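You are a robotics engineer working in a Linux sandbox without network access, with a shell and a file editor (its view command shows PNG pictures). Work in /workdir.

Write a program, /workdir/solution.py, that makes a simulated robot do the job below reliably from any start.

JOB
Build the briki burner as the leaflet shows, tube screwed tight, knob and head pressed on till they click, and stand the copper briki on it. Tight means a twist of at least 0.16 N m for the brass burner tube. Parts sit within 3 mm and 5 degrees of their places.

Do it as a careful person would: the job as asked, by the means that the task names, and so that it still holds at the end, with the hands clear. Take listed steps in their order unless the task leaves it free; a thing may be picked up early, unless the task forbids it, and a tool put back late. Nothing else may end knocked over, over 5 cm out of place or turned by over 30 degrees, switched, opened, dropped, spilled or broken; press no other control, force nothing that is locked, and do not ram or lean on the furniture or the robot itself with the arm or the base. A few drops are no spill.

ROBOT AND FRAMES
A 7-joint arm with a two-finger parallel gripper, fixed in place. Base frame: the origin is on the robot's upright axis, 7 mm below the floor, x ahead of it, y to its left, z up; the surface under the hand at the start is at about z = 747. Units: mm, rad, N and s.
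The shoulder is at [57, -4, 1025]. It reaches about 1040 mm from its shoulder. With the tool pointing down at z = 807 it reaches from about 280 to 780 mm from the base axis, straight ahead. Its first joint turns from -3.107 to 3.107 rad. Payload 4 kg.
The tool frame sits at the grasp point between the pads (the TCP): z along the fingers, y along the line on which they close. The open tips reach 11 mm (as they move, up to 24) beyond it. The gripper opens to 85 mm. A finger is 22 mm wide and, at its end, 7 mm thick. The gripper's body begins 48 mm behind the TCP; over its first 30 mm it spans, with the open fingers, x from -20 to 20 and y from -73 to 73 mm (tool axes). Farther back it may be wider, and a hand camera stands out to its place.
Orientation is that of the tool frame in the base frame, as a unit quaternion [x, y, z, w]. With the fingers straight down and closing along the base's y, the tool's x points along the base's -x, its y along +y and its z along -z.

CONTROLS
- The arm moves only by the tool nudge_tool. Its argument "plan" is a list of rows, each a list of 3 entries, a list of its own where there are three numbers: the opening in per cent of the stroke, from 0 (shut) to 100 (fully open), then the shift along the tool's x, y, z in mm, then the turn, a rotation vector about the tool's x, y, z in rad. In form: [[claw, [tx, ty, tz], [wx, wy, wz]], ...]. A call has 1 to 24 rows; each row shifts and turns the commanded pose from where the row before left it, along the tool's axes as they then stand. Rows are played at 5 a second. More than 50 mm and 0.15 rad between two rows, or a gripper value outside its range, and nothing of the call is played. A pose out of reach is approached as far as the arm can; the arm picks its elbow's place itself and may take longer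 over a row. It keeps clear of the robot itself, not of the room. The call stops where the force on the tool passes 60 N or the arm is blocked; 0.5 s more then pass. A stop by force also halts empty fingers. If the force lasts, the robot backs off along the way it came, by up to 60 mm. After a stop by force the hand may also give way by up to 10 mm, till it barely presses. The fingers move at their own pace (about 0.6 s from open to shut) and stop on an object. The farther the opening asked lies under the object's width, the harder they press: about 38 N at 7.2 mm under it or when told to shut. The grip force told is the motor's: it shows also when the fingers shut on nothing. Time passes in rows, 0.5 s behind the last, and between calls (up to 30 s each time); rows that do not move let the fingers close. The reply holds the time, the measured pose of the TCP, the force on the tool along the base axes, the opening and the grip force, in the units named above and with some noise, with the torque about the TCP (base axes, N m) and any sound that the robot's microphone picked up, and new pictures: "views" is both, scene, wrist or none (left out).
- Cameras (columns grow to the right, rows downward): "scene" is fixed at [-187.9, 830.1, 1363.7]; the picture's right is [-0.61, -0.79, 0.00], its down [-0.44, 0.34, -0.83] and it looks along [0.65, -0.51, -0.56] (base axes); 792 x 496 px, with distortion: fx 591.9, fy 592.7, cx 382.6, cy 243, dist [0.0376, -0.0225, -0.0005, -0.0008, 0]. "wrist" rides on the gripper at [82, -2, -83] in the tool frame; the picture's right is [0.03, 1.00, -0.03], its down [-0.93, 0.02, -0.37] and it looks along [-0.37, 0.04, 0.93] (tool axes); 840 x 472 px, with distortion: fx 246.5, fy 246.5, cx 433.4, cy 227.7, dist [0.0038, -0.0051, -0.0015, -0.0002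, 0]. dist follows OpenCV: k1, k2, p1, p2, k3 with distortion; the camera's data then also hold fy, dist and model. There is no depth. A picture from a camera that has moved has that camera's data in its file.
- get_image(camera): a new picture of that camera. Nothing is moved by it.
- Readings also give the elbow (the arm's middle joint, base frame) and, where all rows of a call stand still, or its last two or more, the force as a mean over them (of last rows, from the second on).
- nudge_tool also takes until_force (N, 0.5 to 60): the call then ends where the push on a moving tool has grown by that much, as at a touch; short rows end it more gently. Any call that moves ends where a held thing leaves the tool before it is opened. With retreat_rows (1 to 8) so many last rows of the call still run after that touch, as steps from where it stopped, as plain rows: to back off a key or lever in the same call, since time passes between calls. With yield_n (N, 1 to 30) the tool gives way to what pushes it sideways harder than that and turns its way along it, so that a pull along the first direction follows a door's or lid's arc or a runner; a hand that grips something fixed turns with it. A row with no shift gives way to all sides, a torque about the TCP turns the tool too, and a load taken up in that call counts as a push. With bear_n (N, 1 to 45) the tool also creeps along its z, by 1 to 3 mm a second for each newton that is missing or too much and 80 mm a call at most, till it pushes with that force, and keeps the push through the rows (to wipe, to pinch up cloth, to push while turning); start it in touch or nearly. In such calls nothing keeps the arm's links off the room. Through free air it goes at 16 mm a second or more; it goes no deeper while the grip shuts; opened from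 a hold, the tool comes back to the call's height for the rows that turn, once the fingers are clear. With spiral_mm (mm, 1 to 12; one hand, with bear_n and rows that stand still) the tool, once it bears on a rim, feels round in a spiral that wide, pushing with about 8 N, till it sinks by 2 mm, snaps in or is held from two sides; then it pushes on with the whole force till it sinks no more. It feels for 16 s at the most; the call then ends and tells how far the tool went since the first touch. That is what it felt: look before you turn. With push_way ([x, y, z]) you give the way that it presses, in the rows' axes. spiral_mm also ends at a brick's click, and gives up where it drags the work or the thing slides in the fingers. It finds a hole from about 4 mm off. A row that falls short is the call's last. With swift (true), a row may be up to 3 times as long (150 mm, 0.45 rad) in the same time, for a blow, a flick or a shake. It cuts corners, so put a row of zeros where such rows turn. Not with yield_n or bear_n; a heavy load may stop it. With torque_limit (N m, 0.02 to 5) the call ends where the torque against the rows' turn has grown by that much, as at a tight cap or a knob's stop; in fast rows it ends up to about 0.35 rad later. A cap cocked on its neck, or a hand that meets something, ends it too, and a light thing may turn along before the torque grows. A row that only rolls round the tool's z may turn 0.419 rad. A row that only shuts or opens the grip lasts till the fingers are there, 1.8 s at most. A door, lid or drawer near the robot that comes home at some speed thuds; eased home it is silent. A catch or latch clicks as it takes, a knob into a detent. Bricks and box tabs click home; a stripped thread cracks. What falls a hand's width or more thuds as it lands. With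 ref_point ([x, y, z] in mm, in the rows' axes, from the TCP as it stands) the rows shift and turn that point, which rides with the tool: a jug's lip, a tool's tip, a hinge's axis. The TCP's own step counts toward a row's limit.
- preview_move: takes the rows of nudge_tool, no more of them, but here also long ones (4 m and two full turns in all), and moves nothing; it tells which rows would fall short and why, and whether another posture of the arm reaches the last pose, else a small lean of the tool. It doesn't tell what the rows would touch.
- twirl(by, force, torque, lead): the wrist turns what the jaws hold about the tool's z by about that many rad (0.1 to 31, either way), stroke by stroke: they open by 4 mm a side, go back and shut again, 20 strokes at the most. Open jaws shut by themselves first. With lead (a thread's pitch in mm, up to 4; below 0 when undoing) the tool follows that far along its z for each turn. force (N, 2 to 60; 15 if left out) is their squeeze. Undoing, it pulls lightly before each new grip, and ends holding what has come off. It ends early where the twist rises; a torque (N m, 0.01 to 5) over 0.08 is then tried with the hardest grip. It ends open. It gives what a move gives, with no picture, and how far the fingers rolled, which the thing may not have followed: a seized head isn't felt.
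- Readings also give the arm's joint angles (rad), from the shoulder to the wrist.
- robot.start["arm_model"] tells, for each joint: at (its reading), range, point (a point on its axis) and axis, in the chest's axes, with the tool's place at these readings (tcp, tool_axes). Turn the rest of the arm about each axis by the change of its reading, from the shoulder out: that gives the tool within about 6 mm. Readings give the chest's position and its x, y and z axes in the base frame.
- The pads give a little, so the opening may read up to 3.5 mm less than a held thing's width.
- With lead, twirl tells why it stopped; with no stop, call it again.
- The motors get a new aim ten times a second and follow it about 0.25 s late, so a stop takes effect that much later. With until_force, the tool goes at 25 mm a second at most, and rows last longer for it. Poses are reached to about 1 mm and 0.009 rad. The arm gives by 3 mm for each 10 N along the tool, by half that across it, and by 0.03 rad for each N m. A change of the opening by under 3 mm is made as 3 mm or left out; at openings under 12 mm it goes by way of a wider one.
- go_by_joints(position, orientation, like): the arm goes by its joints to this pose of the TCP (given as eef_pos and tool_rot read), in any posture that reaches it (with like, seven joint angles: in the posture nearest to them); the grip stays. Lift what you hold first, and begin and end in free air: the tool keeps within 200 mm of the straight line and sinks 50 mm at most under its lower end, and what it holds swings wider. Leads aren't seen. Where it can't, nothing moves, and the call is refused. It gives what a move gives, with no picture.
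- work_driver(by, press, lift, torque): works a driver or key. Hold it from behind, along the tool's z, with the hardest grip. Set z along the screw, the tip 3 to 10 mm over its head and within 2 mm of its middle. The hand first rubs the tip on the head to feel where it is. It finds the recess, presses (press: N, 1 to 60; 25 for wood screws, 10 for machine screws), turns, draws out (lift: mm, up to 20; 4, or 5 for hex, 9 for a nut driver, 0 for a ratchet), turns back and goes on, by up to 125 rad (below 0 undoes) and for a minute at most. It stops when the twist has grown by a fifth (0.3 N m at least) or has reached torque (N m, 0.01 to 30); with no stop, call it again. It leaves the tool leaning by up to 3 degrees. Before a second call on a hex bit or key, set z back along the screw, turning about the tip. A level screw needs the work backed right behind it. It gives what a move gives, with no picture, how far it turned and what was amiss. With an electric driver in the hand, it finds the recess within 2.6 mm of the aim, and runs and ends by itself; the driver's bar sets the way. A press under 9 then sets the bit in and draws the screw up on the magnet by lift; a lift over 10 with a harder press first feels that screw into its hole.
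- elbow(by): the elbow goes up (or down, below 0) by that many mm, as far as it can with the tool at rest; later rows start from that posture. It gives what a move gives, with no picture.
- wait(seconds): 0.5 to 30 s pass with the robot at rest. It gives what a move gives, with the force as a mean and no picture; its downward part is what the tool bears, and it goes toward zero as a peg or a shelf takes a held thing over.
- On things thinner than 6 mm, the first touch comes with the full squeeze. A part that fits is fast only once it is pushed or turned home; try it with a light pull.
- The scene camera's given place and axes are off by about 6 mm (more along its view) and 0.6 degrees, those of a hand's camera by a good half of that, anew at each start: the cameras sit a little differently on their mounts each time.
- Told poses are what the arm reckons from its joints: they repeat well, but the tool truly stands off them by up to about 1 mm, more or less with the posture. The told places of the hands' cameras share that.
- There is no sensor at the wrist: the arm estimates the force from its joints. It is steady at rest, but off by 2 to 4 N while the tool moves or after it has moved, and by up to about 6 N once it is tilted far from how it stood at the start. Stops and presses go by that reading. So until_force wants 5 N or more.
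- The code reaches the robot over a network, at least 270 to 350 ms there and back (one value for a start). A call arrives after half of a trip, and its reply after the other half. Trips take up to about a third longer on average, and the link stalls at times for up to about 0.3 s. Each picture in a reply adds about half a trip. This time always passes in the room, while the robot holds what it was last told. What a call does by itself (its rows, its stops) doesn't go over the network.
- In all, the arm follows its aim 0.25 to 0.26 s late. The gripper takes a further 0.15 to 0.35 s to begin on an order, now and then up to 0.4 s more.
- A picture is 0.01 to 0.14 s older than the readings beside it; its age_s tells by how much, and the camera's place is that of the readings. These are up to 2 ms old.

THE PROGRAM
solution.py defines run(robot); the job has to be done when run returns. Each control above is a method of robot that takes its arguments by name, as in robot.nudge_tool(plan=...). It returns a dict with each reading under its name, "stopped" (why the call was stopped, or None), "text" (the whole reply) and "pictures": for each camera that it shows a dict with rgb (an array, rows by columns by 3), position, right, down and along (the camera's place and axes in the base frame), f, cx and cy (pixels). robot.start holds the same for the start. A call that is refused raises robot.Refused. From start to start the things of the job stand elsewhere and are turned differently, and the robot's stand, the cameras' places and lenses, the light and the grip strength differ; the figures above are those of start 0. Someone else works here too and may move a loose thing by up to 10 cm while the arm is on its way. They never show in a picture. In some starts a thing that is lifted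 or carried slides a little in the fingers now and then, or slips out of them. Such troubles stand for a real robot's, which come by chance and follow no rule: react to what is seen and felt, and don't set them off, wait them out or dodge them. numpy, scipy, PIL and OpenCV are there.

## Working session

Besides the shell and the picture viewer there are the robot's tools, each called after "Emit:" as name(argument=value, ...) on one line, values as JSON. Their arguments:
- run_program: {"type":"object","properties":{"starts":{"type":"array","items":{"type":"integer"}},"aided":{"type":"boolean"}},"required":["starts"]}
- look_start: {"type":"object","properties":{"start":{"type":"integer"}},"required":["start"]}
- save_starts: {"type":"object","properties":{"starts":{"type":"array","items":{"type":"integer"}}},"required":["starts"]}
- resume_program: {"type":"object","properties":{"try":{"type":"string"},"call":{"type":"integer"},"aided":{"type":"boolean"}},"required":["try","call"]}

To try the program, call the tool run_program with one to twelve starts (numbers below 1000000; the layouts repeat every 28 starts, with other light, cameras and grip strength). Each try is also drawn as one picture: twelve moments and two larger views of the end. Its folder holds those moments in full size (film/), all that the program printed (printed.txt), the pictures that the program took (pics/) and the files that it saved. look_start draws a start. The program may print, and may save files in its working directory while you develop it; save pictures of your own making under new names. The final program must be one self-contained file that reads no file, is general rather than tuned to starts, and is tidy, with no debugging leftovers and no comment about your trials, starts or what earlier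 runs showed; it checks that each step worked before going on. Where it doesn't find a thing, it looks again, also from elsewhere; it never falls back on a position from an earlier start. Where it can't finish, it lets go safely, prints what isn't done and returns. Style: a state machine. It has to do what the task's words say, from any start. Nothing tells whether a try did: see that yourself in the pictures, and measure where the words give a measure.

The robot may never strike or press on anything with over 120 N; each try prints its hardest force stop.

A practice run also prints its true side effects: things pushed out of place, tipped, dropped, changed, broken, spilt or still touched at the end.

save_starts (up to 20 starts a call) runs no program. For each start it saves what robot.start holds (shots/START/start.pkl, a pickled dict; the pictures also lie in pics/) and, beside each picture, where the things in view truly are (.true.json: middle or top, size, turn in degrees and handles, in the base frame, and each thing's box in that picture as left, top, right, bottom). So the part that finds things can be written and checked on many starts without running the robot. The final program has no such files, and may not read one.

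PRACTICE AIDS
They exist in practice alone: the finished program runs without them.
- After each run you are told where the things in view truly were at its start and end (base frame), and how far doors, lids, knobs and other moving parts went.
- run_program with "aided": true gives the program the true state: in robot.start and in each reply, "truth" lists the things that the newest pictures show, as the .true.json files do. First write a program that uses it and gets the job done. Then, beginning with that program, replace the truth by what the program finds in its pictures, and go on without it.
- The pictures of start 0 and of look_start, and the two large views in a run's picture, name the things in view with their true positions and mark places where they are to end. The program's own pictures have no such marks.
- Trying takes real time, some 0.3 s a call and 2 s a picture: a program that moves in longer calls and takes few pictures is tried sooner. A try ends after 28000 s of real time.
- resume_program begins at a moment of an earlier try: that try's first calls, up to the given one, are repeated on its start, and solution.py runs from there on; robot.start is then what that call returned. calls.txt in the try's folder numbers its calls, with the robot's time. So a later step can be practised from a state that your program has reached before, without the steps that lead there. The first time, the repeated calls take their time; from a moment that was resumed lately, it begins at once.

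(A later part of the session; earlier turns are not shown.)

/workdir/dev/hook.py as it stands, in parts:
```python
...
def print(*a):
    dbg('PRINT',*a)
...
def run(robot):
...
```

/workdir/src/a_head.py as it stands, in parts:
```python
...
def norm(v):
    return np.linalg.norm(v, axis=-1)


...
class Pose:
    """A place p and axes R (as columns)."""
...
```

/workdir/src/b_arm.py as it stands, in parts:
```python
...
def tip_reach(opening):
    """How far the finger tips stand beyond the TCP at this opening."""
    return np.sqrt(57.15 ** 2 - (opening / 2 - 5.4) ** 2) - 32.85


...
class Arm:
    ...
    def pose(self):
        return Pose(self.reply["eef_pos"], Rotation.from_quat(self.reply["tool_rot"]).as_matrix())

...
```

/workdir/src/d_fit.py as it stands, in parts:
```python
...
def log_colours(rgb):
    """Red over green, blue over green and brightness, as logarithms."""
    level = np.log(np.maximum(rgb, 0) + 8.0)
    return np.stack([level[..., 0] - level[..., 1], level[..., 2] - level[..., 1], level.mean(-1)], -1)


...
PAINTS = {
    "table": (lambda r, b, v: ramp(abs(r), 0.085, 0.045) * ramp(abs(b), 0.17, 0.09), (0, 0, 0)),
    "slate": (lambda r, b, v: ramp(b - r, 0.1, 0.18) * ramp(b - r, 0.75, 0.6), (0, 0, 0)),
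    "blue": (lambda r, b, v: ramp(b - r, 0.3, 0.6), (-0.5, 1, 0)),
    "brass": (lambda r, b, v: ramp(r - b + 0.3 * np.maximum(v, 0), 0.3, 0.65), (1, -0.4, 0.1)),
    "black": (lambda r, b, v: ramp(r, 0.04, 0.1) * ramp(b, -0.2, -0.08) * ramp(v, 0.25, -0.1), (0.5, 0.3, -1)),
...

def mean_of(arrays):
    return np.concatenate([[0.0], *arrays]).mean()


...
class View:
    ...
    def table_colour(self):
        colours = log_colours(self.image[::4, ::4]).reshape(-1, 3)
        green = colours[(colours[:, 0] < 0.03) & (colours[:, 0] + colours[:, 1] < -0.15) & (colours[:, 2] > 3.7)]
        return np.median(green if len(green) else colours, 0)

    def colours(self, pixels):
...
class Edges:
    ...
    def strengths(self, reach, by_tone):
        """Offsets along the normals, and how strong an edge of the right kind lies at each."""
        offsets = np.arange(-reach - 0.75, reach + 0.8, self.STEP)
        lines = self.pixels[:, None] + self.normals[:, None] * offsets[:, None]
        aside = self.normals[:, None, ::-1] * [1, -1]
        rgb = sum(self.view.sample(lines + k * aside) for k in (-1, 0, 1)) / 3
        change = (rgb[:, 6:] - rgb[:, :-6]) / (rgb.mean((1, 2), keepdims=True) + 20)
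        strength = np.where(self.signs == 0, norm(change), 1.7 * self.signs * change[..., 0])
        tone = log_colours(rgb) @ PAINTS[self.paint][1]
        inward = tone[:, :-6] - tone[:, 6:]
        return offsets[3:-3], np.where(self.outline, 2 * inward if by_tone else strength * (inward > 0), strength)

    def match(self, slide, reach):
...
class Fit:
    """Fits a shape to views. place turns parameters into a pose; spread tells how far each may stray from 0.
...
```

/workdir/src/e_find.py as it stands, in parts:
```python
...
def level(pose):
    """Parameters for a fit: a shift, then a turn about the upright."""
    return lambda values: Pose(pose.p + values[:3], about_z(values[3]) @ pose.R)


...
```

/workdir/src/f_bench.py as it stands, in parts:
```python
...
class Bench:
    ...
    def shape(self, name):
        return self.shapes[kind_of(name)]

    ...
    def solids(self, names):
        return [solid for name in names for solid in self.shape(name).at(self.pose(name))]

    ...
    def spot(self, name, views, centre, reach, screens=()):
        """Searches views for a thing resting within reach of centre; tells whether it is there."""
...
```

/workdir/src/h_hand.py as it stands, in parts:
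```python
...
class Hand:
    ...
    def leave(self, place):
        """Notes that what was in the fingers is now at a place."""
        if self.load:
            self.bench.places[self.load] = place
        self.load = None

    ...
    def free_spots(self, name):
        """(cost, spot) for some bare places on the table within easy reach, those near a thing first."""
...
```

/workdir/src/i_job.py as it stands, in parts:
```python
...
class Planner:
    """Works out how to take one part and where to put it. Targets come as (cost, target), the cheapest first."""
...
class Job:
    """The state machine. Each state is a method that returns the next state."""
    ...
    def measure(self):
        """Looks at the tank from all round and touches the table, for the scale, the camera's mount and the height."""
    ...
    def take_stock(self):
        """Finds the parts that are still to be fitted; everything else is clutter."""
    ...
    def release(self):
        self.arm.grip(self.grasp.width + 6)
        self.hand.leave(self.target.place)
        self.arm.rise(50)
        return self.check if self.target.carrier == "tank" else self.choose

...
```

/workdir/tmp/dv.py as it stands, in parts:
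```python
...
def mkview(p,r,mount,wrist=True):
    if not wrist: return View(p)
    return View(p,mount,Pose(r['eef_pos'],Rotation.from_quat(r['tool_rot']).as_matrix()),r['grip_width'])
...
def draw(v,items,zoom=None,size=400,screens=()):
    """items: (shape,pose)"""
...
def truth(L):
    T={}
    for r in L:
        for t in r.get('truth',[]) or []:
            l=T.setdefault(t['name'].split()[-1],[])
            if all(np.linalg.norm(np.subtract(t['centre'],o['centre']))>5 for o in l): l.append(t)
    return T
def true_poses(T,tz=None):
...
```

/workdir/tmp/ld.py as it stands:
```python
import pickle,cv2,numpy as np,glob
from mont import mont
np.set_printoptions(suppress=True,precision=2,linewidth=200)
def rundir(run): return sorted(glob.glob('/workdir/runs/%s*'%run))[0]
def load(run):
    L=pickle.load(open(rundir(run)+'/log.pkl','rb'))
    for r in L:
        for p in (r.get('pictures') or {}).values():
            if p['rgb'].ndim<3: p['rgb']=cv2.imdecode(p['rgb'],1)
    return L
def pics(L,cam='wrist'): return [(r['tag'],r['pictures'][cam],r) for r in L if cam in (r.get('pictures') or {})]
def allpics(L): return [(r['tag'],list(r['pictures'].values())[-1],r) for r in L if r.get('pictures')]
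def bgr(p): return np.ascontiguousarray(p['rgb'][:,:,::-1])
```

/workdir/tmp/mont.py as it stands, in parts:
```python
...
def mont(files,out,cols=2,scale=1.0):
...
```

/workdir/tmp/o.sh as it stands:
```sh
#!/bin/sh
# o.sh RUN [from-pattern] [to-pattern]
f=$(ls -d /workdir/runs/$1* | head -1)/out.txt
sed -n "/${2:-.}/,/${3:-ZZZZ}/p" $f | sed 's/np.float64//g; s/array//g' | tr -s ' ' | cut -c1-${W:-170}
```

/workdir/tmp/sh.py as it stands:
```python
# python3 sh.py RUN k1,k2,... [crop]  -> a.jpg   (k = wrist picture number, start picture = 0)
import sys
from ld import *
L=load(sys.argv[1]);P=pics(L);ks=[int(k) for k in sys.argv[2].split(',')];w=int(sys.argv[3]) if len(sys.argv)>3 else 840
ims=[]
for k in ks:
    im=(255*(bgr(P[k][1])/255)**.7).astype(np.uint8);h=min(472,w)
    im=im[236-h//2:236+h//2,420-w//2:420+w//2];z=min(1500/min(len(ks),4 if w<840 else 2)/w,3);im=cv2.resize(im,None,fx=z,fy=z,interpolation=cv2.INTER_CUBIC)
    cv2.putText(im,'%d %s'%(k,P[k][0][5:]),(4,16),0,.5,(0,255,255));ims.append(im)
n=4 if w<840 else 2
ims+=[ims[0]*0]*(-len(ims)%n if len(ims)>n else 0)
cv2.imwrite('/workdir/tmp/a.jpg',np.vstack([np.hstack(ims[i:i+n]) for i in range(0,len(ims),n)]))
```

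Emit:
run_program(starts=[28,31,32,33,34,36], aided=true)

```text
start 28: the program ran to its end; ended at 671 s after 239 calls; force stops 0; side effects: burner tube is still touched; picture: runs/020_start28/film.png
truly, at the start (base frame, mm): blue burner tank middle [469.0, 463.0, 785.0], turned -52.0 degrees; steel wind shield middle [198.0, 496.0, 756.0], turned -61.0 degrees; black pot support middle [535.0, 336.0, 804.0], turned -27.0 degrees; black pot support middle [554.0, 374.0, 804.0], turned -27.0 degrees; black pot support middle [574.0, 412.0, 804.0], turned -27.0 degrees; copper briki middle [317.0, 340.0, 803.0], turned -100.0 degrees; black valve knob middle [252.0, 387.0, 757.0], turned -21.0 degrees; brass burner tube middle [349.0, 538.0, 760.0], turned 141.0 degrees; brass burner head middle [387.0, 581.0, 757.0], turned 62.0 degrees; small parts block middle [570.0, 366.0, 761.0], turned -27.0 degrees; green coffee pack middle [465.0, -264.0, 766.0], turned -37.0 degrees
truly, at the end (base frame, mm): blue burner tank middle [338.0, 380.0, 1118.0], turned -58.0 degrees; steel wind shield middle [198.0, 496.0, 756.0], turned -61.0 degrees; black pot support middle [535.0, 336.0, 804.0], turned -27.0 degrees; black pot support middle [553.0, 375.0, 803.0], turned -27.0 degrees; black pot support middle [576.0, 411.0, 804.0], turned -27.0 degrees; copper briki middle [317.0, 340.0, 803.0], turned -100.0 degrees; black valve knob middle [294.0, 354.0, 1143.0], turned -155.0 degrees; brass burner tube middle [338.0, 382.0, 1175.0], turned 41.0 degrees; brass burner head middle [387.0, 581.0, 757.0], turned 62.0 degrees

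start 31: the program ran to its end; ended at 668 s after 222 calls; force stops 0; side effects: burner tube is still touched; picture: runs/020_start31/film.png
truly, at the start (base frame, mm): blue burner tank middle [398.0, 257.0, 784.0], turned 22.0 degrees; steel wind shield middle [570.0, 392.0, 756.0], turned 168.0 degrees; black pot support middle [698.0, 164.0, 802.0], turned 161.0 degrees; black pot support middle [684.0, 126.0, 802.0], turned 161.0 degrees; black pot support middle [671.0, 87.0, 802.0], turned 161.0 degrees; copper briki middle [541.0, 177.0, 801.0], turned 36.0 degrees; black valve knob middle [344.0, 464.0, 757.0], turned 1.0 degrees; brass burner tube middle [310.0, 405.0, 760.0], turned -147.0 degrees; brass burner head middle [532.0, 530.0, 757.0], turned 67.0 degrees; small parts block middle [669.0, 131.0, 761.0], turned 161.0 degrees
truly, at the end (base frame, mm): blue burner tank middle [252.0, 431.0, 1124.0], turned 116.0 degrees; steel wind shield middle [570.0, 392.0, 756.0], turned 168.0 degrees; black pot support middle [698.0, 164.0, 802.0], turned 161.0 degrees; black pot support middle [684.0, 126.0, 802.0], turned 161.0 degrees; black pot support middle [671.0, 87.0, 802.0], turned 161.0 degrees; copper briki middle [541.0, 177.0, 801.0], turned 36.0 degrees; black valve knob middle [297.0, 453.0, 1144.0], turned 66.0 degrees; brass burner tube middle [253.0, 433.0, 1178.0], turned 114.0 degrees; brass burner head middle [532.0, 530.0, 757.0], turned 67.0 degrees

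start 32: the program ran to its end; ended at 584 s after 213 calls; force stops 0; side effects: burner tube is still touched; picture: runs/020_start32/film.png
truly, at the start (base frame, mm): blue burner tank middle [468.0, 478.0, 780.0], turned -119.0 degrees; steel wind shield middle [381.0, 600.0, 754.0], turned -56.0 degrees; black pot support middle [644.0, 242.0, 796.0], turned -101.0 degrees; black pot support middle [681.0, 234.0, 796.0], turned -101.0 degrees; black pot support middle [719.0, 227.0, 796.0], turned -101.0 degrees; copper briki middle [550.0, 361.0, 795.0], turned -148.0 degrees; black valve knob middle [223.0, 525.0, 755.0], turned -85.0 degrees; brass burner tube middle [456.0, 272.0, 758.0], turned 158.0 degrees; brass burner head middle [366.0, 406.0, 755.0], turned 64.0 degrees
truly, at the end (base frame, mm): blue burner tank middle [252.0, 430.0, 1120.0], turned -118.0 degrees; steel wind shield middle [381.0, 600.0, 754.0], turned -56.0 degrees; black pot support middle [644.0, 242.0, 796.0], turned -101.0 degrees; black pot support middle [681.0, 234.0, 796.0], turned -101.0 degrees; black pot support middle [719.0, 227.0, 796.0], turned -101.0 degrees; copper briki middle [582.0, 378.0, 795.0], turned -147.0 degrees; black valve knob middle [212.0, 453.0, 1141.0], turned 171.0 degrees; brass burner tube middle [252.0, 432.0, 1171.0], turned -141.0 degrees; brass burner head middle [366.0, 406.0, 755.0], turned 64.0 degrees

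start 33: the program ran to its end; ended at 620 s after 229 calls; force stops 0; side effects: burner tube is still touched; picture: runs/020_start33/film.png
truly, at the start (base frame, mm): blue burner tank middle [539.0, 345.0, 771.0], turned 147.0 degrees; steel wind shield middle [348.0, 359.0, 743.0], turned 171.0 degrees; black pot support middle [541.0, 155.0, 788.0], turned -46.0 degrees; black pot support middle [570.0, 182.0, 788.0], turned -46.0 degrees; black pot support middle [598.0, 210.0, 788.0], turned -46.0 degrees; copper briki middle [759.0, 150.0, 787.0], turned -73.0 degrees; black valve knob middle [504.0, 78.0, 745.0], turned 75.0 degrees; brass burner tube middle [503.0, 214.0, 748.0], turned 65.0 degrees; brass burner head middle [437.0, 164.0, 745.0], turned 84.0 degrees; small parts block middle [581.0, 171.0, 748.0], turned -46.0 degrees
truly, at the end (base frame, mm): blue burner tank middle [253.0, 433.0, 1101.0], turned -121.0 degrees; steel wind shield middle [348.0, 359.0, 743.0], turned 171.0 degrees; black pot support middle [541.0, 155.0, 788.0], turned -46.0 degrees; black pot support middle [570.0, 182.0, 788.0], turned -46.0 degrees; black pot support middle [598.0, 210.0, 788.0], turned -46.0 degrees; copper briki middle [759.0, 150.0, 787.0], turned -73.0 degrees; black valve knob middle [212.0, 458.0, 1123.0], turned -166.0 degrees; brass burner tube middle [253.0, 433.0, 1153.0], turned -88.0 degrees; brass burner head middle [437.0, 164.0, 745.0], turned 84.0 degrees

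start 34: the program ran to its end; ended at 367 s after 110 calls; force stops 0; side effects: burner tube is still touched; picture: runs/020_start34/film.png
truly, at the start (base frame, mm): blue burner tank middle [609.0, 334.0, 767.0], turned 118.0 degrees; steel wind shield middle [413.0, 477.0, 739.0], turned -59.0 degrees; black pot support middle [607.0, 138.0, 785.0], turned -40.0 degrees; black pot support middle [634.0, 169.0, 785.0], turned -40.0 degrees; black pot support middle [660.0, 200.0, 785.0], turned -40.0 degrees; copper briki middle [790.0, 242.0, 784.0], turned -49.0 degrees; black valve knob middle [370.0, 384.0, 740.0], turned 87.0 degrees; brass burner tube middle [707.0, 445.0, 743.0], turned 130.0 degrees; brass burner head middle [509.0, 203.0, 740.0], turned 179.0 degrees; small parts block middle [646.0, 158.0, 744.0], turned -40.0 degrees
truly, at the end (base frame, mm): blue burner tank middle [492.0, 261.0, 767.0], turned 112.0 degrees; steel wind shield middle [413.0, 477.0, 739.0], turned -59.0 degrees; black pot support middle [607.0, 138.0, 785.0], turned -40.0 degrees; black pot support middle [634.0, 169.0, 785.0], turned -40.0 degrees; copper briki middle [790.0, 242.0, 784.0], turned -49.0 degrees; black valve knob middle [538.0, 279.0, 789.0], turned 64.0 degrees; brass burner tube middle [492.0, 261.0, 821.0], turned 154.0 degrees; brass burner head middle [498.0, 172.0, 740.0], turned -168.0 degrees; small parts block middle [646.0, 158.0, 744.0], turned -40.0 degrees; blue trough lid middle [345.0, 599.0, 745.0], turned 53.0 degrees; briki burner leaflet middle [856.0, 527.0, 860.0], turned -49.0 degrees

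start 36: the program ran to its end; ended at 576 s after 312 calls; force stops 0; side effects: none; picture: runs/020_start36/film.png
truly, at the start (base frame, mm): blue burner tank middle [424.0, 516.0, 768.0], turned 77.0 degrees; steel wind shield middle [313.0, 265.0, 742.0], turned -113.0 degrees; black pot support middle [413.0, 165.0, 785.0], turned -39.0 degrees; black pot support middle [438.0, 195.0, 785.0], turned -39.0 degrees; black pot support middle [462.0, 225.0, 785.0], turned -39.0 degrees; copper briki middle [662.0, 308.0, 784.0], turned 10.0 degrees; black valve knob middle [548.0, 375.0, 743.0], turned 130.0 degrees; brass burner tube middle [305.0, 426.0, 746.0], turned 47.0 degrees; brass burner head middle [357.0, 332.0, 743.0], turned 32.0 degrees; kitchen roll middle [646.0, 92.0, 849.0], turned -42.0 degrees; small parts block middle [450.0, 185.0, 746.0], turned -39.0 degrees
truly, at the end (base frame, mm): blue burner tank middle [424.0, 516.0, 768.0], turned 77.0 degrees; steel wind shield middle [313.0, 265.0, 742.0], turned -113.0 degrees; black pot support middle [413.0, 165.0, 785.0], turned -39.0 degrees; black pot support middle [438.0, 195.0, 785.0], turned -39.0 degrees; black pot support middle [462.0, 225.0, 785.0], turned -39.0 degrees; copper briki middle [662.0, 308.0, 784.0], turned 10.0 degrees; black valve knob middle [469.0, 505.0, 789.0], turned 177.0 degrees; brass burner tube middle [256.0, 433.0, 746.0], turned -91.0 degrees; brass burner head middle [357.0, 332.0, 743.0], turned 32.0 degrees; blue trough lid middle [267.0, 602.0, 749.0], turned 59.0 degrees; batter sieve middle [199.0, 627.0, 744.0], turned 59.0 degrees; brass thumb nut middle [21.0, 533.0, 743.0], turned -48.0 degrees; batter trough middle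 [135.0, 702.0, 759.0], turned 47.0 degrees; brass thumb nut middle [-13.0, 586.0, 743.0], turned -54.0 degrees; small parts block middle [450.0, 185.0, 746.0], turned -39.0 degrees; nozzle bar middle [77.0, 757.0, 750.0], turned 47.0 degrees
```

```bash
cd /workdir; for d in runs/020*; do echo "== $d"; grep -a "PRINT\|Error\|REFUSED" $d/out.txt | uniq -c | cut -c1-200| head -12; done
```

```text
== runs/020_start28
      1 PRINT knob: the tank's sockets were not made out
      1 PRINT tube: it is not in its place
      7 PRINT tube: it was not found
      1 PRINT Not done: tube, shield, head, support 1, support 2, support 3, briki.
== runs/020_start31
      1 PRINT tube: it slipped out of the fingers
      1 PRINT tube: it is not in its place
      6 PRINT tube: it was not found
      1 PRINT Not done: tube, shield, head, support 1, support 2, support 3, briki.
== runs/020_start32
      1 PRINT tube: it slipped out of the fingers
      1 PRINT tube: it is no longer where it was seen
      1   REFUSED go_by_joints it found no way there; nothing moved
      1 PRINT tube: go_by_joints was refused: it found no way there; nothing moved
      1   REFUSED go_by_joints it found no way there; nothing moved
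      1 PRINT tube: go_by_joints was refused: it found no way there; nothing moved
      1   REFUSED go_by_joints it found no way there; nothing moved
      1 PRINT tube: go_by_joints was refused: it found no way there; nothing moved
      1 PRINT tube: it is not in its place
      3 PRINT tube: it was not found
      1 PRINT Not done: tube, shield, head, support 1, support 2, support 3, briki.
== runs/020_start33
      1 PRINT tube: it is not in its place
      6 PRINT tube: it was not found
      1 PRINT Not done: tube, shield, head, support 1, support 2, support 3, briki.
== runs/020_start34
      1   REFUSED go_by_joints it found no way there; nothing moved
      1 PRINT tube: go_by_joints was refused: it found no way there; nothing moved
     13 PRINT tube: the hand was stopped on its way
      1 PRINT Not done: tube, shield, head, support 1, support 2, support 3, briki.
== runs/020_start36
      1 PRINT Not done: tube, shield, head, support 1, support 2, support 3, briki.
```

```bash
cd /workdir && W=150 tmp/o.sh 020_start36 "STATE choose tube" | grep -v "^ #" | head -50; echo; W=150 tmp/o.sh 020_start31 "STATE choose tube" "STATE screw" | head -40;  W=150 tmp/o.sh 020_start28 "STATE measure" "take_stock" | grep -v "^ #"
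```

```text
STATE choose tube
grasp inf None
grasp inf None
grasp 0.67 ('1.70', ([ 1.04, 0.8 , 0. , 1.67, -0.01, 0.68, -0.24]))
STATE approach tube
sight tube [ 0.68 -0.09 0. 0.04] q 0.56 in 0.97 shown 1.00
sight tube [-0.18 0.32 0. -0. ] q 0.67 in 0.91 shown 1.00
STATE pick tube
STATE carry tube
STATE lower tube
 | stopped in row 8: the force on the tool changed by as much as was asked; the commanded pose now lies on the row's line, as far along as the tool go
height 0.2 entry 0.0
 TRUE tube [ 0.87 -0.56 -0.36] tilt 98 vs 98 w 19.9
STATE release tube
STATE choose tube
grasp inf None
grasp inf None
grasp 0.70 ('1.70', ([ 1.11, 0.82, 0. , 1.64, 0.02, 0.68, -1.28]))
STATE approach tube
sight tube [-0.19 -4.99 0. -0.03] q 0.58 in 0.92 shown 1.00
sight tube [-0.15 0.51 0. -0. ] q 0.65 in 0.96 shown 1.00
STATE pick tube
STATE carry tube
STATE lower tube
 | stopped in row 8: the force on the tool changed by as much as was asked; the commanded pose now lies on the row's line, as far along as the tool go
height -0.0 entry 0.0
 TRUE tube [-0.83 -0.45 -0.47] tilt 97 vs 98 w 19.9
STATE release tube
STATE choose tube
grasp inf None
grasp inf None
grasp 0.63 ('1.70', ([ 1.06, 0.76, 0. , 1.77, -0.02, 0.59, 0.78]))
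STATE approach tube
sight tube [ 0.61 -0.62 0. -0.01] q 0.51 in 0.98 shown 1.00
sight tube [-0.16 0.26 0. -0. ] q 0.74 in 0.98 shown 1.00
STATE pick tube
STATE carry tube
STATE lower tube
 | stopped in row 8: the force on the tool changed by as much as was asked; the commanded pose now lies on the row's line, as far along as the tool go
height -0.3 entry 0.0
 TRUE tube [ 0.19 -0.51 -0.74] tilt 97 vs 98 w 19.9
STATE release tube
STATE choose tube
grasp inf None
grasp inf None
grasp 0.63 ('1.70', ([ 1.06, 0.76, 0. , 1.77, -0.02, 0.59, 0.78]))
STATE approach tube
sight tube [ 0.65 1.08 0. -0.02] q 0.50 in 0.98 shown 1.00
sight tube [-0.26 -0.2 0. 0. ] q 0.66 in 0.98 shown 1.00
STATE pick tube

STATE choose tube
grasp inf None
grasp 1.21 ('1.18', ([1.34, 0.71, 0. , 2.16, 1.65, 0.47, 0.8 ]))
STATE approach tube
 #50 grip<approach t158 [415.9, 211.5, 893.4] F [-2.3, 0.3, -0.8] w 38.8 q3 -0.02
 #51 swing<travel<approach t163 [297.2, 400.1, 889.3] F [-0.7, -0.6, -0.6] w 38.8 q3 -0.04
sight tube [ 2.08 -2.7 0. -0.02] q 0.62 in 0.99 shown 1.00
 #52 go<move<approach t165 [298.5, 397.2, 823.9] F [0.9, 2.4, 1.4] w 38.8 q3 0.10
sight tube [ 0.08 -0.22 0. 0. ] q 0.87 in 0.98 shown 1.00
STATE pick tube
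 #53 go<move<pick t167 [298.6, 397.3, 813.9] F [0.1, 0.3, 0.9] w 38.8 q3 0.12
 #54 go<feel<pick {'until_force': 10} t170 [299.2, 397.3, 778.6] F [-1.5, -0.1, 1.7] w 38.8 q3 0.15
 #55 grip<pick t172 [299.1, 397.3, 778.9] F [-1.5, -0.3, 2.0] w 21.1 q3 0.15
 #56 go<move<rise t173 [299.0, 397.3, 824.3] F [0.2, -0.4, -1.7] w 21.1 q3 0.12
STATE carry tube
 #57 go<move<travel t175 [298.5, 397.2, 883.7] F [-0.6, 1.2, -1.9] w 0.0 q3 -0.02
 | heard: thud
 | stopped in row 3: the held thing left the tool; the commanded pose is now the measured one
PRINT tube: it slipped out of the fingers
STATE recover tube
 #58 go<move<rise t177 [298.3, 396.3, 933.8] F [-0.7, 0.4, 0.1] w 0.0 q3 -0.10
STATE find tube
 #59 swing<travel<look_at t183 [306.8, 373.9, 926.6] F [0.4, -0.4, 1.1] w 0.0 q3 -0.00
spot tube []
 #60 swing<travel<look_at t189 [365.9, 374.8, 987.0] F [-0.6, -1.3, -0.8] w 0.0 q3 -0.01
spot tube [([306.0, 376.0, 765.0], 98, 0.46)]
STATE choose tube
grasp inf None
grasp 1.80 ('1.18', ([1.31, 0.66, 0. , 2.42, 2.28, 0.52, 0.35]))
STATE approach tube
 #61 grip<approach t191 [366.0, 374.8, 986.9] F [-0.5, -1.3, -0.8] w 38.8 q3 -0.01
 #62 swing<travel<approach t197 [273.3, 348.9, 889.3] F [-0.1, 0.5, -0.4] w 38.8 q3 0.01
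sight tube [-0.34 0.13 0. 0.04] q 0.56 in 0.99 shown 1.00
 #63 go<move<approach t199 [274.3, 347.4, 824.3] F [0.0, 0.9, 0.9] w 38.8 q3 -0.08
sight tube [ 0.02 -0.11 0. 0. ] q 0.80 in 0.98 shown 1.00
STATE pick tube
 #64 go<move<pick t201 [274.6, 347.8, 814.6] F [-0.2, 0.2, 0.7] w 38.8 q3 -0.11
 #65 go<feel<pick {'until_force': 10} t204 [274.7, 347.6, 779.0] F [0.0, 0.4, -0.9] w 38.8 q3 -0.19
 #66 grip<pick t206 [274.6, 347.6, 779.0] F [-0.1, -0.2, -1.3] w 21.1 q3 -0.19
 #67 go<move<rise t207 [274.0, 347.2, 823.9] F [0.6, 1.1, -1.9] w 21.1 q3 -0.08
STATE measure knob
spot drum (([468.36, 465.27, 759.78]), (0.2921239086364706))
PRINT knob: the tank's sockets were not made out
STATE recover knob
STATE survey knob
STATE measure knob
spot drum (([468.23, 466.65, 763.22]), (0.19683793830712518))
calib 3 [1. 1. 1.] [0.94 2.46 1.62] [-2.02 1.01 0.65] [469.13 462.15 747.06] 1.0172945918953145
 | stopped in row 10: the force on the tool changed by as much as was asked; the commanded pose now lies on the row's line, as far along as the tool g
calib 5 [1. 1. 1. 1. 1.] [1.17 2.63 1. ] [-1.47 0.72 0.27] [468.98 462.18 746.56] 1.0209691654852695
STATE take_stock knob
```

```bash
cd /workdir && W=150 tmp/o.sh 020_start32 "STATE choose tube" "STATE screw" | head -90; W=150 tmp/o.sh 020_start34 "STATE choose tube" "STATE screw" | grep -v "^ #"| head -60
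```

```text
STATE choose tube
grasp inf None
grasp 0.88 ('1.18', ([0.96, 0.76, 0. , 1.99, 1.16, 0.58, 0.75]))
STATE approach tube
 #51 grip<approach t140 [426.6, 497.8, 883.6] F [-2.3, -0.3, -0.3] w 36.8 q3 -0.01
 #52 swing<travel<approach t145 [443.3, 274.7, 883.4] F [1.8, -0.6, 0.8] w 36.8 q3 -0.03
sight tube [ 0.79 0.16 0. -0.01] q 0.59 in 0.98 shown 1.00
 #53 go<move<approach t147 [444.3, 275.6, 818.1] F [2.7, -0.5, 2.5] w 36.8 q3 0.04
sight tube [0.64 0.3 0. 0.01] q 0.72 in 0.99 shown 1.00
STATE pick tube
 #54 go<move<pick t148 [444.6, 275.1, 808.1] F [2.2, -0.5, 3.5] w 36.8 q3 0.06
 #55 go<feel<pick {'until_force': 10} t152 [444.8, 275.7, 773.7] F [-0.2, -2.0, 2.6] w 36.8 q3 0.11
 #56 grip<pick t153 [444.8, 275.5, 773.7] F [0.2, -2.0, 2.8] w 19.9 q3 0.11
 #57 go<move<rise t155 [444.4, 274.9, 819.4] F [0.8, 0.5, -0.5] w 8.4 q3 0.03
STATE carry tube
 #58 go<move<travel t156 [444.0, 275.1, 818.9] F [0.5, 0.5, -0.5] w 0.0 q3 0.04
 | stopped in row 1: the held thing left the tool; the commanded pose is now the measured one
PRINT tube: it slipped out of the fingers
STATE recover tube
 #59 go<move<rise t158 [443.8, 274.4, 869.6] F [0.6, 0.4, -0.1] w 0.0 q3 -0.04
STATE find tube
 #60 swing<travel<look_at t162 [436.3, 232.7, 923.4] F [-0.7, -1.1, -1.4] w 0.0 q3 0.00
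spot tube []
 #61 swing<travel<look_at t168 [490.3, 208.6, 983.3] F [1.1, -1.7, -0.9] w 0.0 q3 -0.00
spot tube []
 #62 swing<travel<look_at t180 [439.3, 291.8, 983.7] F [0.4, -0.5, -0.5] w 0.0 q3 0.02
spot tube [([448.0, 220.0, 745.0], 0, 0.27)]
STATE choose tube
grasp 0.22 ('0.00', ([ 0.52, 0.67, 0. , 1.84, -0. , 0.63, 0.01]))
STATE approach tube
 #63 grip<approach t183 [439.3, 291.8, 983.6] F [0.2, -0.4, -0.4] w 36.8 q3 0.01
 #64 swing<travel<approach t188 [447.5, 220.1, 901.0] F [0.3, 1.3, 0.3] w 36.8 q3 -0.01
sight tube [-3.17 -2.45 0. 0. ] q 0.24 in 0.64 shown 1.00
PRINT tube: it is no longer where it was seen
STATE recover tube
 #65 go<move<rise t191 [447.8, 220.1, 950.5] F [1.8, -0.4, 0.4] w 36.8 q3 -0.02
STATE find tube
 #66 go<move<travel t192 [402.5, 194.3, 923.5] F [1.8, 0.3, 1.5] w 36.8 q3 -0.03
spot tube [([456.0, 217.0, 761.0], 98, 0.3), ([456.0, 217.0, 761.0], 98, 0.3)]
STATE choose tube
grasp inf None
grasp 1.16 ('1.18', ([0.97, 0.73, 0. , 2.1 , 1.18, 0.6 , 0.84]))
STATE approach tube
 #67 grip<approach t194 [402.5, 194.4, 923.3] F [1.9, 0.5, 1.5] w 36.8 q3 -0.03
 #68 swing<travel<approach t199 [416.6, 230.2, 887.0] F [0.7, 0.9, 0.2] w 36.8 q3 0.00
sight tube [ 0.12 -0.52 0. -0.05] q 0.58 in 0.98 shown 1.00
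 #69 go<move<approach t201 [416.8, 232.0, 821.2] F [0.3, 0.6, 1.7] w 36.8 q3 0.09
sight tube [1.09 0.11 0. 0.01] q 0.70 in 0.98 shown 1.00
STATE pick tube
 #70 go<move<pick t203 [417.5, 231.6, 811.6] F [0.8, 0.2, 2.5] w 36.8 q3 0.10
 #71 go<feel<pick {'until_force': 10} t206 [418.1, 231.8, 776.8] F [0.0, 1.0, 2.6] w 36.8 q3 0.15
 #72 grip<pick t207 [418.1, 231.7, 777.0] F [-0.1, 1.2, 2.8] w 19.9 q3 0.14
 #73 go<move<rise t209 [417.3, 231.8, 821.4] F [1.4, 0.0, 0.1] w 19.9 q3 0.07
STATE carry tube
 #74 go<move<travel t211 [417.9, 231.8, 882.0] F [-0.1, 0.6, -0.2] w 19.9 q3 0.00
 REFUSED go_by_joints it found no way there; nothing moved
PRINT tube: go_by_joints was refused: it found no way there; nothing moved
STATE recover tube
 #75 go<move<rise t213 [418.3, 231.9, 931.9] F [0.8, 1.1, -0.5] w 19.9 q3 -0.04
STATE carry tube
 REFUSED go_by_joints it found no way there; nothing moved
PRINT tube: go_by_joints was refused: it found no way there; nothing moved
STATE recover tube
 #76 go<move<rise t215 [417.6, 231.4, 981.8] F [-0.2, 0.1, -0.8] w 19.9 q3 -0.07
STATE carry tube
 REFUSED go_by_joints it found no way there; nothing moved
PRINT tube: go_by_joints was refused: it found no way there; nothing moved
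STATE recover tube
 #77 go<move<rise t217 [418.1, 231.3, 1031.8] F [-0.1, 1.2, -1.8] w 19.9 q3 -0.09
STATE carry tube
 #78 swing<travel<carry t222 [361.6, 214.7, 910.4] F [0.7, -2.5, 2.1] w 19.9 q3 -0.06
 #79 swing<travel<carry t227 [454.3, 196.4, 881.1] F [-0.3, 0.4, -0.4] w 19.9 q3 0.01
STATE lower tube
 #80 go<move<lower t229 [454.6, 195.2, 796.8] F [2.1, -1.5, -0.3] w 19.9 q3 -0.10
 #81 go<move<lower t230 [454.2, 195.9, 791.2] F [1.9, -1.9, 0.9] w 19.9 q3 -0.10
 #82 go<feel<lower {'until_force': 7.0} t232 [454.9, 195.2, 777.6] F [0.7, -2.1, 2.2] w 19.9 q3 -0.13
 | stopped in row 7: the force on the tool changed by as much as was asked; the commanded pose now lies on the row's line, as far along as the tool go
height 0.7 entry 0.0
 TRUE tube [ 1.07 -0.57 -1.04] tilt 95 vs 99 w 19.9
STATE release tube
 #83 grip<release t233 [454.9, 195.3, 777.6] F [0.6, -1.6, 2.2] w 24.8 q3 -0.13
 #84 go<move<rise t235 [454.5, 195.7, 827.9] F [-0.2, -0.1, 0.1] w 24.8 q3 -0.05
STATE choose tube
grasp inf None
grasp 0.87 ('1.18', ([ 0.1 , 0.78, 0. , 1.93, -0.91, 0.7 , -0.7 ]))
STATE approach tube
 #85 grip<approach t237 [454.4, 195.5, 827.8] F [0.0, 0.0, 0.2] w 37.9 q3 -0.05
 #86 go<move<travel t238 [455.9, 199.1, 884.1] F [2.2, -1.0, 1.0] w 37.6 q3 0.08
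sight tube [ 0.95 -2.35 0. -0.01] q 0.55 in 0.98 shown 1.00
 #87 go<move<approach t240 [456.5, 195.9, 817.8] F [1.7, 0.1, 1.7] w 37.9 q3 0.03
STATE choose tube
grasp inf None
grasp 2.59 ('1.18', ([0.83, 1.47, 0. , 0.25, 0.58, 1.34, 1.27]))
STATE approach tube
sight tube [-0.13 0.94 0. 0.02] q 0.64 in 0.98 shown 1.00
sight tube [-0.28 0.26 0. 0.01] q 0.70 in 0.98 shown 1.00
STATE pick tube
STATE carry tube
 REFUSED go_by_joints it found no way there; nothing moved
PRINT tube: go_by_joints was refused: it found no way there; nothing moved
STATE recover tube
STATE carry tube
STATE lower tube
 | stopped in row 8: the force on the tool changed by as much as was asked; the commanded pose now lies on the row's line, as far along as the tool go
height 0.6 entry 0.0
 TRUE tube [ 0.07 -0.57 -0.04] tilt 1 vs 0 w 21.1
STATE release tube
STATE choose tube
grasp 0.20 ('0.00', ([ 0.72, 0.79, 0. , 1.62, -0. , 0.73, -0.02]))
STATE approach tube
sight tube [-0.04 -0.24 0. 0. ] q 0.66 in 0.98 shown 1.00
sight tube [-0.04 -0.17 0. 0. ] q 0.79 in 0.98 shown 1.00
STATE pick tube
STATE carry tube
 TRUE tube [-0.13 -0.13 -0.35] tilt 0 vs 0 w 21.1
tank [-0.07 -0.12 0. 0. ] q 1.00 n 124 shown 0.73
STATE lower tube
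 TRUE tube [ 0.23 -0.39 -0.75] tilt 0 vs 0 w 21.1
tank [ 0.05 0.15 0. -0. ] q 1.00 n 148 shown 0.74
 | stopped in row 9: the force on the tool changed by as much as was asked; the commanded pose now lies on the row's line, as far along as the tool go
height 7.5 entry 11.7
 TRUE tube [-0.18 -0.26 -0.15] tilt 0 vs 0 w 21.1
STATE screw tube
```

```bash
cd /workdir && python3 - <<'E'
def sub(p,a,b,n=1):
    t=open(p).read(); assert a in t,(p,a); open(p,'w').write(t.replace(a,b) if n==0 else t.replace(a,b,n))
sub('src/i_job.py','''        hand.leave(self.target.place)
        for _ in range(3):''','''        hand.leave(self.target.place)
        arm.opening = self.grasp.opening
        for _ in range(3):''')
E
cat > tmp/ed.py <<'E'
import glob
def sub(p,a,b,n=1):
    p=glob.glob('/workdir/src/%s*'%p)[0] if '/' not in p else p
    t=open(p).read(); assert a in t,(p,a); open(p,'w').write(t.replace(a,b) if n==0 else t.replace(a,b,n))
def between(p,a,b,new):
    p=glob.glob('/workdir/src/%s*'%p)[0] if '/' not in p else p
    t=open(p).read(); i=t.index(a); j=t.index(b,i+1) if b else len(t); open(p,'w').write(t[:i]+new+t[j:])
E
sed -i 's/^def dbg.*/QUIET=[0]\ndef dbg(*a,truth_of=None):\n    if a and not QUIET[0]: print(*a)/' tmp/dv.py
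cat > tmp/rp.py <<'E'
from dv import *
class End(Exception): pass
class Fake:
    class Refused(Exception): pass
    def __init__(s,L): s.L=L;s.start=L[0];s.i=0
    def __getattr__(s,name):
        def g(**k):
            s.i+=1
            if s.i>=len(s.L) or s.L[s.i]['name']!=name: raise End((s.i,name))
            return s.L[s.i]
        return g
def setup(run,L=None):
    """Job after take_stock, made from the logged survey, calibration views and table touch"""
    L=L or load(run);job=Job(Fake(L));b=job.bench;P=pics(L)
    n=next((k for k,p in enumerate(P) if k and 'survey' not in p[0] and 'measure' not in p[0]),len(P))
    V=lambda k:mkview(P[k][1],P[k][2],b.mount)
    sv=[k for k in range(n) if 'survey' in P[k][0]][-6:];job.overview=[V(k) for k in sv];cv=iter([V(k) for k in range(sv[-1]+1,n)])
    tt=[r for r in L if 'feel<touch_table' in r['tag']][-1]
    job.hand.look_at=lambda *a:next(cv);job.hand.touch_table=lambda:tt['eef_pos'][2]-tip_reach(0)
    job.measure();job.take_stock();del job.hand.look_at
    return job,L,P,V
def cmap(job,extra=()):
    b=job.bench;c=b.clutter;im=cv2.applyColorMap(np.clip(c.heights*.85,0,255).astype(np.uint8),cv2.COLORMAP_JET);im[c.heights==0]=0;im[(c.heights==0)&c.table]=(0,60,0)
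    im=cv2.resize(im,None,fx=3,fy=3,interpolation=0);px=lambda p:((p-c.cells[0,0])[...,1::-1]/5*3+1).astype(np.int32)
    for s in b.solids(b.places): cv2.polylines(im,[cv2.convexHull(px(s))],True,(255,255,255))
    for p in extra: cv2.circle(im,tuple(px(p).tolist()),4,(255,0,255),-1)
    return np.ascontiguousarray(im[::-1,::-1])[100:800,100:800]
E
cd tmp; cat > t8.py <<'E'
from rp import *
job,L,P,V=setup('020_start36');b=job.bench
pl=Planner(job.hand,'tube');job.arm.reply=L[-1]
sp=job.hand.free_spots('tube');print([(round(c,2),s[:2].round()) for c,s in sp])
a=cmap(job,[s for c,s in sp])
job,L,P,V=setup('020_start32');b=job.bench
ks=[k for k,p in enumerate(P) if 'looks_round' in p[0]][:4];T=Pose([456.0, 217.0, 761.0])
b.spot('tube',[V(ks[3])],T.p,200);ims=[]
for k in ks:
    f=Fit([V(k)],b.shape('tube'),level(b.pose('tube')),(4,4,0,.1),5);print(f.values,f.quality,f.inside,f.outside);ims.append(draw(V(k),[(b.shape('tube'),f.pose)],size=350))
cv2.imwrite('a.jpg',np.hstack([a,np.vstack([np.hstack(ims[:2]),np.hstack(ims[2:])])]))
E
python3 t8.py
```

```text
spot drum (array([424.79, 516.83, 730.19]), np.float64(0.3951703982433271))
calib 5 [1. 1. 1. 1. 1.] [1.78 0.78 3.48] [ 2.14  0.79 -3.27] [424.93 515.41 735.71] 0.9150864047354456
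calib 5 [1. 1. 1. 1. 1.] [ 1.21 -0.65  4.8 ] [-1.37  2.09  1.98] [425.06 515.5  733.86] 0.9159543429188212
spot block [([450.0, 185.0, 734.0], 0, 0.7), ([450.0, 185.0, 734.0], 0, 0.7)]
slot [0.54 0.03]
slot [0.47 0.07]
slot [0.48 0.03]
spot briki [([623.0, 300.0, 734.0], 0, 0.41)]
spot head [([358.0, 331.0, 734.0], 0, 0.75), ([297.0, 418.0, 734.0], 0, 0.25)]
spot shield []
spot tube [([287.0, 405.0, 750.0], 98, 0.5)]
spot knob [([550.0, 374.0, 734.0], 0, 0.84)]
[(np.float64(0.05), array([307., 412.])), (np.float64(0.13), array([250., 408.])), (np.float64(0.49), array([275., 462.])), (np.float64(0.51), array([448., 375.])), (np.float64(0.68), array([367., 407.])), (np.float64(0.78), array([295., 348.])), (np.float64(0.82), array([485., 333.])), (np.float64(0.97), array([518., 286.]))]
spot drum (array([466.87, 473.5 , 735.23]), np.float64(0.3502837757090322))
calib 5 [1. 1. 1. 1. 1.] [ 0.74 -2.16  0.15] [ 3.08 -4.14 -6.74] [467.85 476.27 745.07] 0.9071965859308124
calib 5 [1. 1. 1. 1. 1.] [ 0.72 -2.02 -0.07] [ 3.32 -3.98 -7.77] [467.84 476.26 745.36] 0.9070510469992299
spot block [([678.0, 218.0, 745.0], 0, 0.54), ([678.0, 218.0, 745.0], 0, 0.54)]
slot [0.19 0.83]
slot [0.14 0.92]
slot [0.18 0.87]
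spot briki [([583.0, 381.0, 745.0], 0, 0.65), ([583.0, 381.0, 745.0], 0, 0.25)]
spot head [([365.0, 405.0, 745.0], 0, 0.89)]
spot shield [([381.0, 599.0, 745.0], 0, 0.77)]
spot tube [([480.0, 260.0, 761.0], 98, 0.29)]
spot knob [([224.0, 524.0, 745.0], 0, 0.73)]
spot tube [([456.0, 217.0, 761.0], 98, 0.3), ([456.0, 217.0, 761.0], 98, 0.3)]
[-4.6   0.93  0.    0.01] 0.22580645161290322 0.9149739313870668 0.806347560021095
[-0.38  1.13  0.   -0.04] 0.23529411764705882 0.9714285714285714 0.942866230508246
[-0.7  -1.77  0.   -0.05] 0.21621621621621623 0.9709044365506423 0.9210526315789473
[-0.04 -0.06  0.    0.  ] 0.3409090909090909 0.9645829372935825 0.9012701385551029
```

View /workdir/tmp/a.jpg

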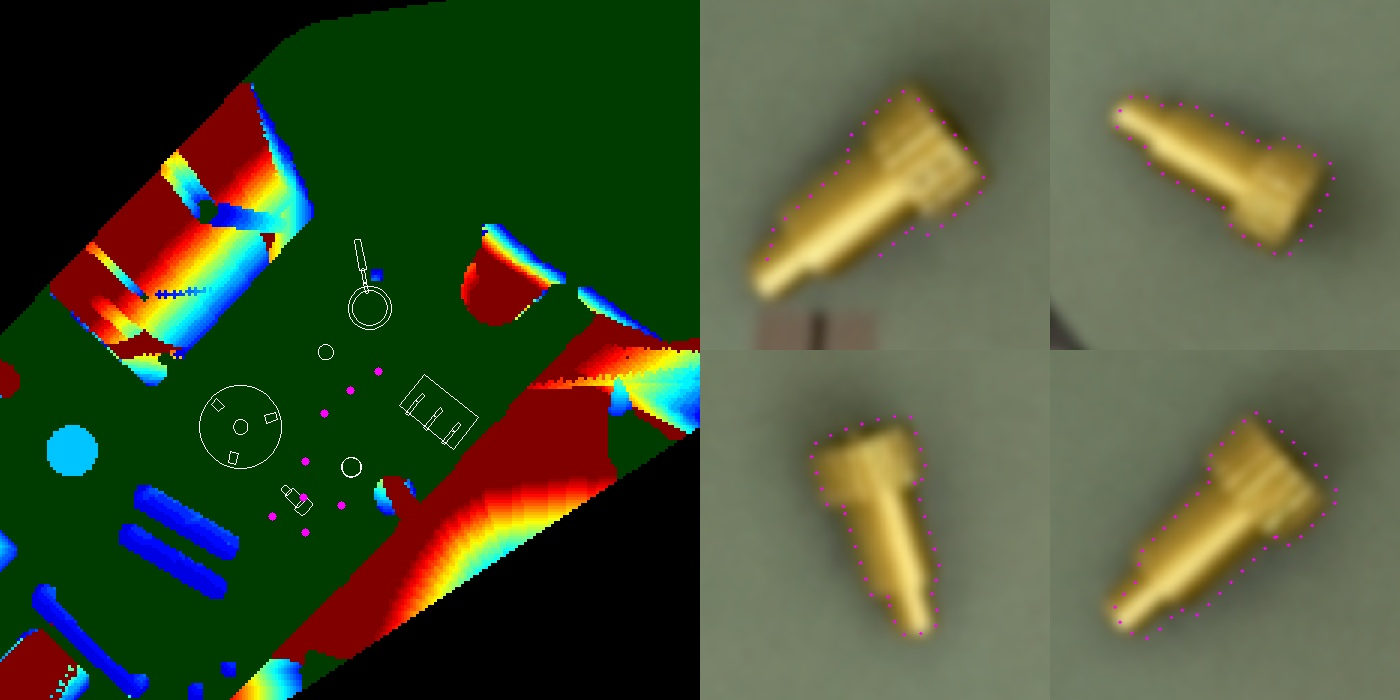

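```bash
cd /workdir/tmp && python3 sh.py 020_start36 1,2,3,6
```

```text
(no output)
```

View /workdir/tmp/a.jpg

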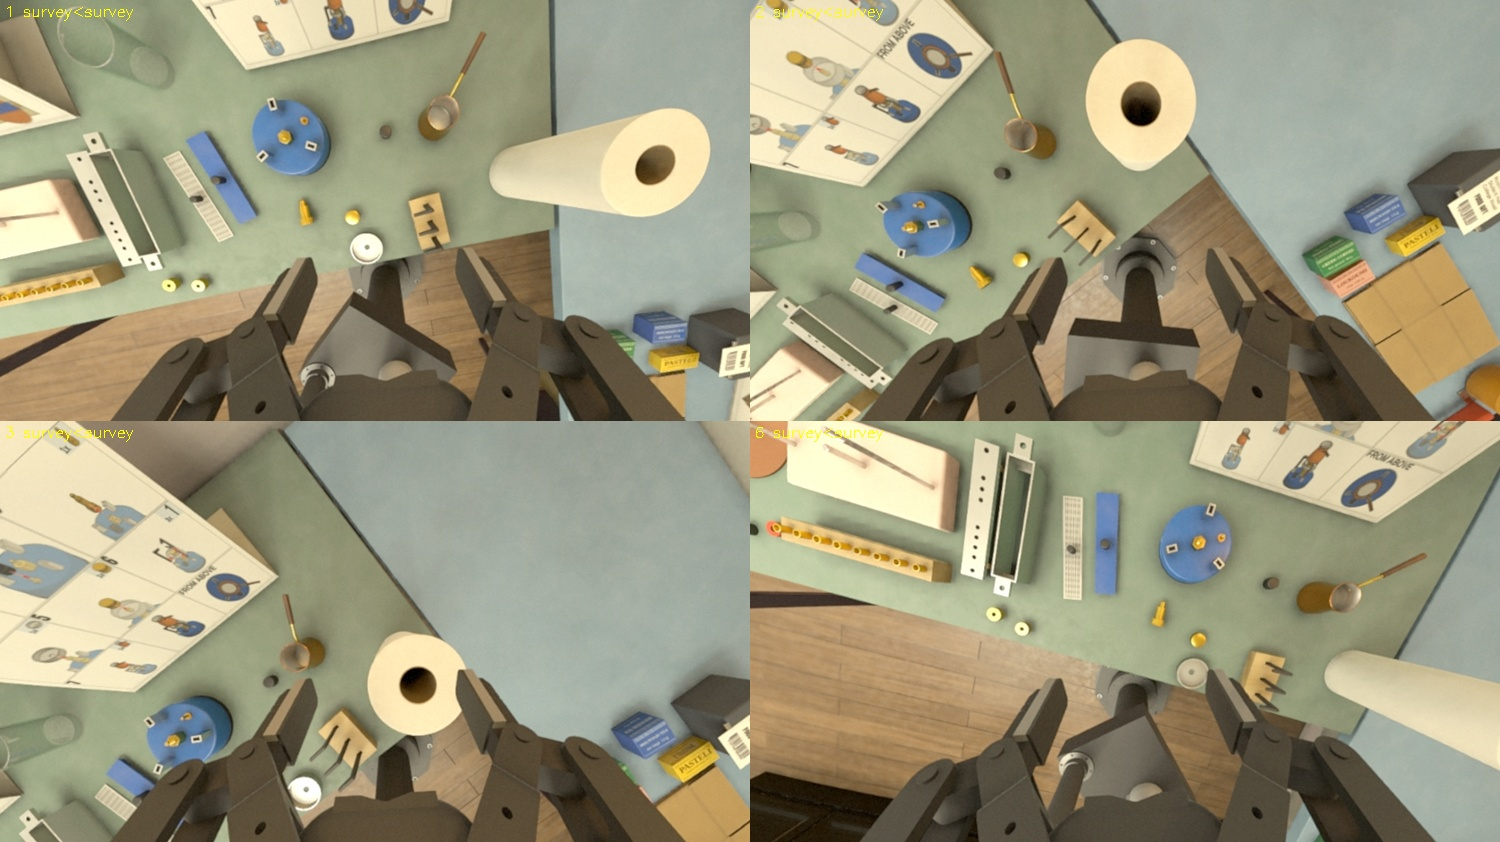

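```bash
cd /workdir/tmp && python3 - <<'E'
from ed import *
sub('d_','''        return np.median(green if len(green) else colours, 0)
''','''        if not len(green):
            return np.median(colours, 0)
        return np.median(green[green[:, 1] < np.percentile(green[:, 1], 12) + 0.1], 0)
''')
sub('d_','''        strength = np.where(self.signs == 0, norm(change), 1.7 * self.signs * change[..., 0])
        tone = log_colours(rgb) @ PAINTS[self.paint][1]
        inward = tone[:, :-6] - tone[:, 6:]
        return offsets[3:-3], np.where(self.outline, 2 * inward if by_tone else strength * (inward > 0), strength)
''','''        of_mark = np.where(self.signs == 0, norm(change), 1.7 * self.signs * change[..., 0])
        tone = log_colours(rgb) @ PAINTS[self.paint][1]
        inward = tone[:, :-6] - tone[:, 6:]
        if by_tone:
            of_outline = 2 * inward
        elif self.paint in GLEAMING:
            of_outline = 4 * (change[..., 1] - change[..., 0])
        else:
            of_outline = norm(change) * (inward > 0)
        return offsets[3:-3], np.where(self.outline, of_outline, of_mark)
''')
sub('d_','''def mean_of(''','''# Highlights outshine the outlines of these, so only their redness is gone by.
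GLEAMING = ("brass", "copper")


def mean_of(''')
sub('d_','''}


# Highlights''','''}
# Highlights''')
sub('/workdir/tmp/rp.py','''    tt=[r for r in L if 'feel<touch_table' in r['tag']][-1]
    job.hand.look_at=lambda *a:next(cv);job.hand.touch_table=lambda:tt['eef_pos'][2]-tip_reach(0)
''','''    tt=[r for r in L if 'feel<touch_table' in r['tag'] or 'feel<measure' in r['tag']]
    tz=tt[-1]['eef_pos'][2]-tip_reach(0) if tt else truth(L)['tank'][0]['foot_top_z'][0]-.4
    job.hand.look_at=lambda *a:next(cv);job.hand.touch_table=lambda:tz
''')
sub('/workdir/tmp/rp.py','''    sv=[k for k in range(n) if 'survey' in P[k][0]][-6:];''','''    if run.startswith('008'): n=12;sv=list(range(1,7))
    else: sv=[k for k in range(n) if 'survey' in P[k][0]][-6:]
    ''')
E
cat > t9.py <<'E'
# offline check of survey perception:  python3 t9.py 008 020 ...
from rp import *
import sys,os
from multiprocessing import Pool
def one(run):
    import dv
    out=[];log=[];dv.dbg=lambda *a,**k:log.append(a)
    try: job,L,P,V=setup(run)
    except Setback as e: return run+' SETBACK %s'%e,None
    b=job.bench;T=truth(L[:16]);tp=true_poses(T,b.table)[0] if T else []
    s=run+' s%.2f cal%s'%(b.scale,[a[1] for a in log if a[0]=='calib'])
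    for a in log:
        if a[0]=='spot':
            e=[norm((p.p-b.pose(a[1]).p)[:2]) for k,p in tp if k==a[1]] if a[1] in b.places else [99]
            f=a[2];r=[x for x in f[1:] if norm(np.subtract(x[0],f[0][0]))>5 or x[1]!=f[0][1]]
            s+=' %s %s%s e%.1f'%(a[1][:2],'%.2f'%f[0][2] if f else 'MISSING','/%.2f'%r[0][2] if r else '',min(e,default=-1))
    sl=np.array([a[1] for a in log if a[0]=='slot'])
    if len(sl): s+=' sl %.2f/%.2f'%(sl.max(1).min(),sl.min(1).max())
    return s,cv2.resize(cmap(job),(300,300),interpolation=cv2.INTER_AREA)
runs=[os.path.basename(d) for a in sys.argv[1:] for d in sorted(glob.glob('/workdir/runs/%s*'%a))]
ims=[]
with Pool(2) as p:
    for s,im in p.imap(one,runs):
        print(s,flush=True)
        if im is not None: cv2.putText(im,s.split()[0],(4,14),0,.45,(255,255,255));ims.append(im)
mont(ims,'a.jpg',5)
E
export OMP_NUM_THREADS=1 OPENBLAS_NUM_THREADS=1; time python3 t9.py 008 020
```

```text
multiprocessing.pool.RemoteTraceback: 
"""
Traceback (most recent call last):
  File "/workdir/tmp/t9.py", line 8, in one
    try: job,L,P,V=setup(run)
                   ~~~~~^^^^^
  File "/workdir/tmp/rp.py", line 19, in setup
    job.overview=[V(k) for k in sv];cv=iter([V(k) for k in range(sv[-1]+1,n)])
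                                             ~^^^
  File "/workdir/tmp/rp.py", line 16, in <lambda>
    V=lambda k:mkview(P[k][1],P[k][2],b.mount)
                      ~^^^
IndexError: list index out of range
"""

The above exception was the direct cause of the following exception:

Traceback (most recent call last):
  File "/workdir/tmp/t9.py", line 23, in <module>
    for s,im in p.imap(one,runs):
                ~~~~~~^^^^^^^^^^
IndexError: list index out of range

real	0m0.845s
user	0m0.625s
sys	0m0.297s
```

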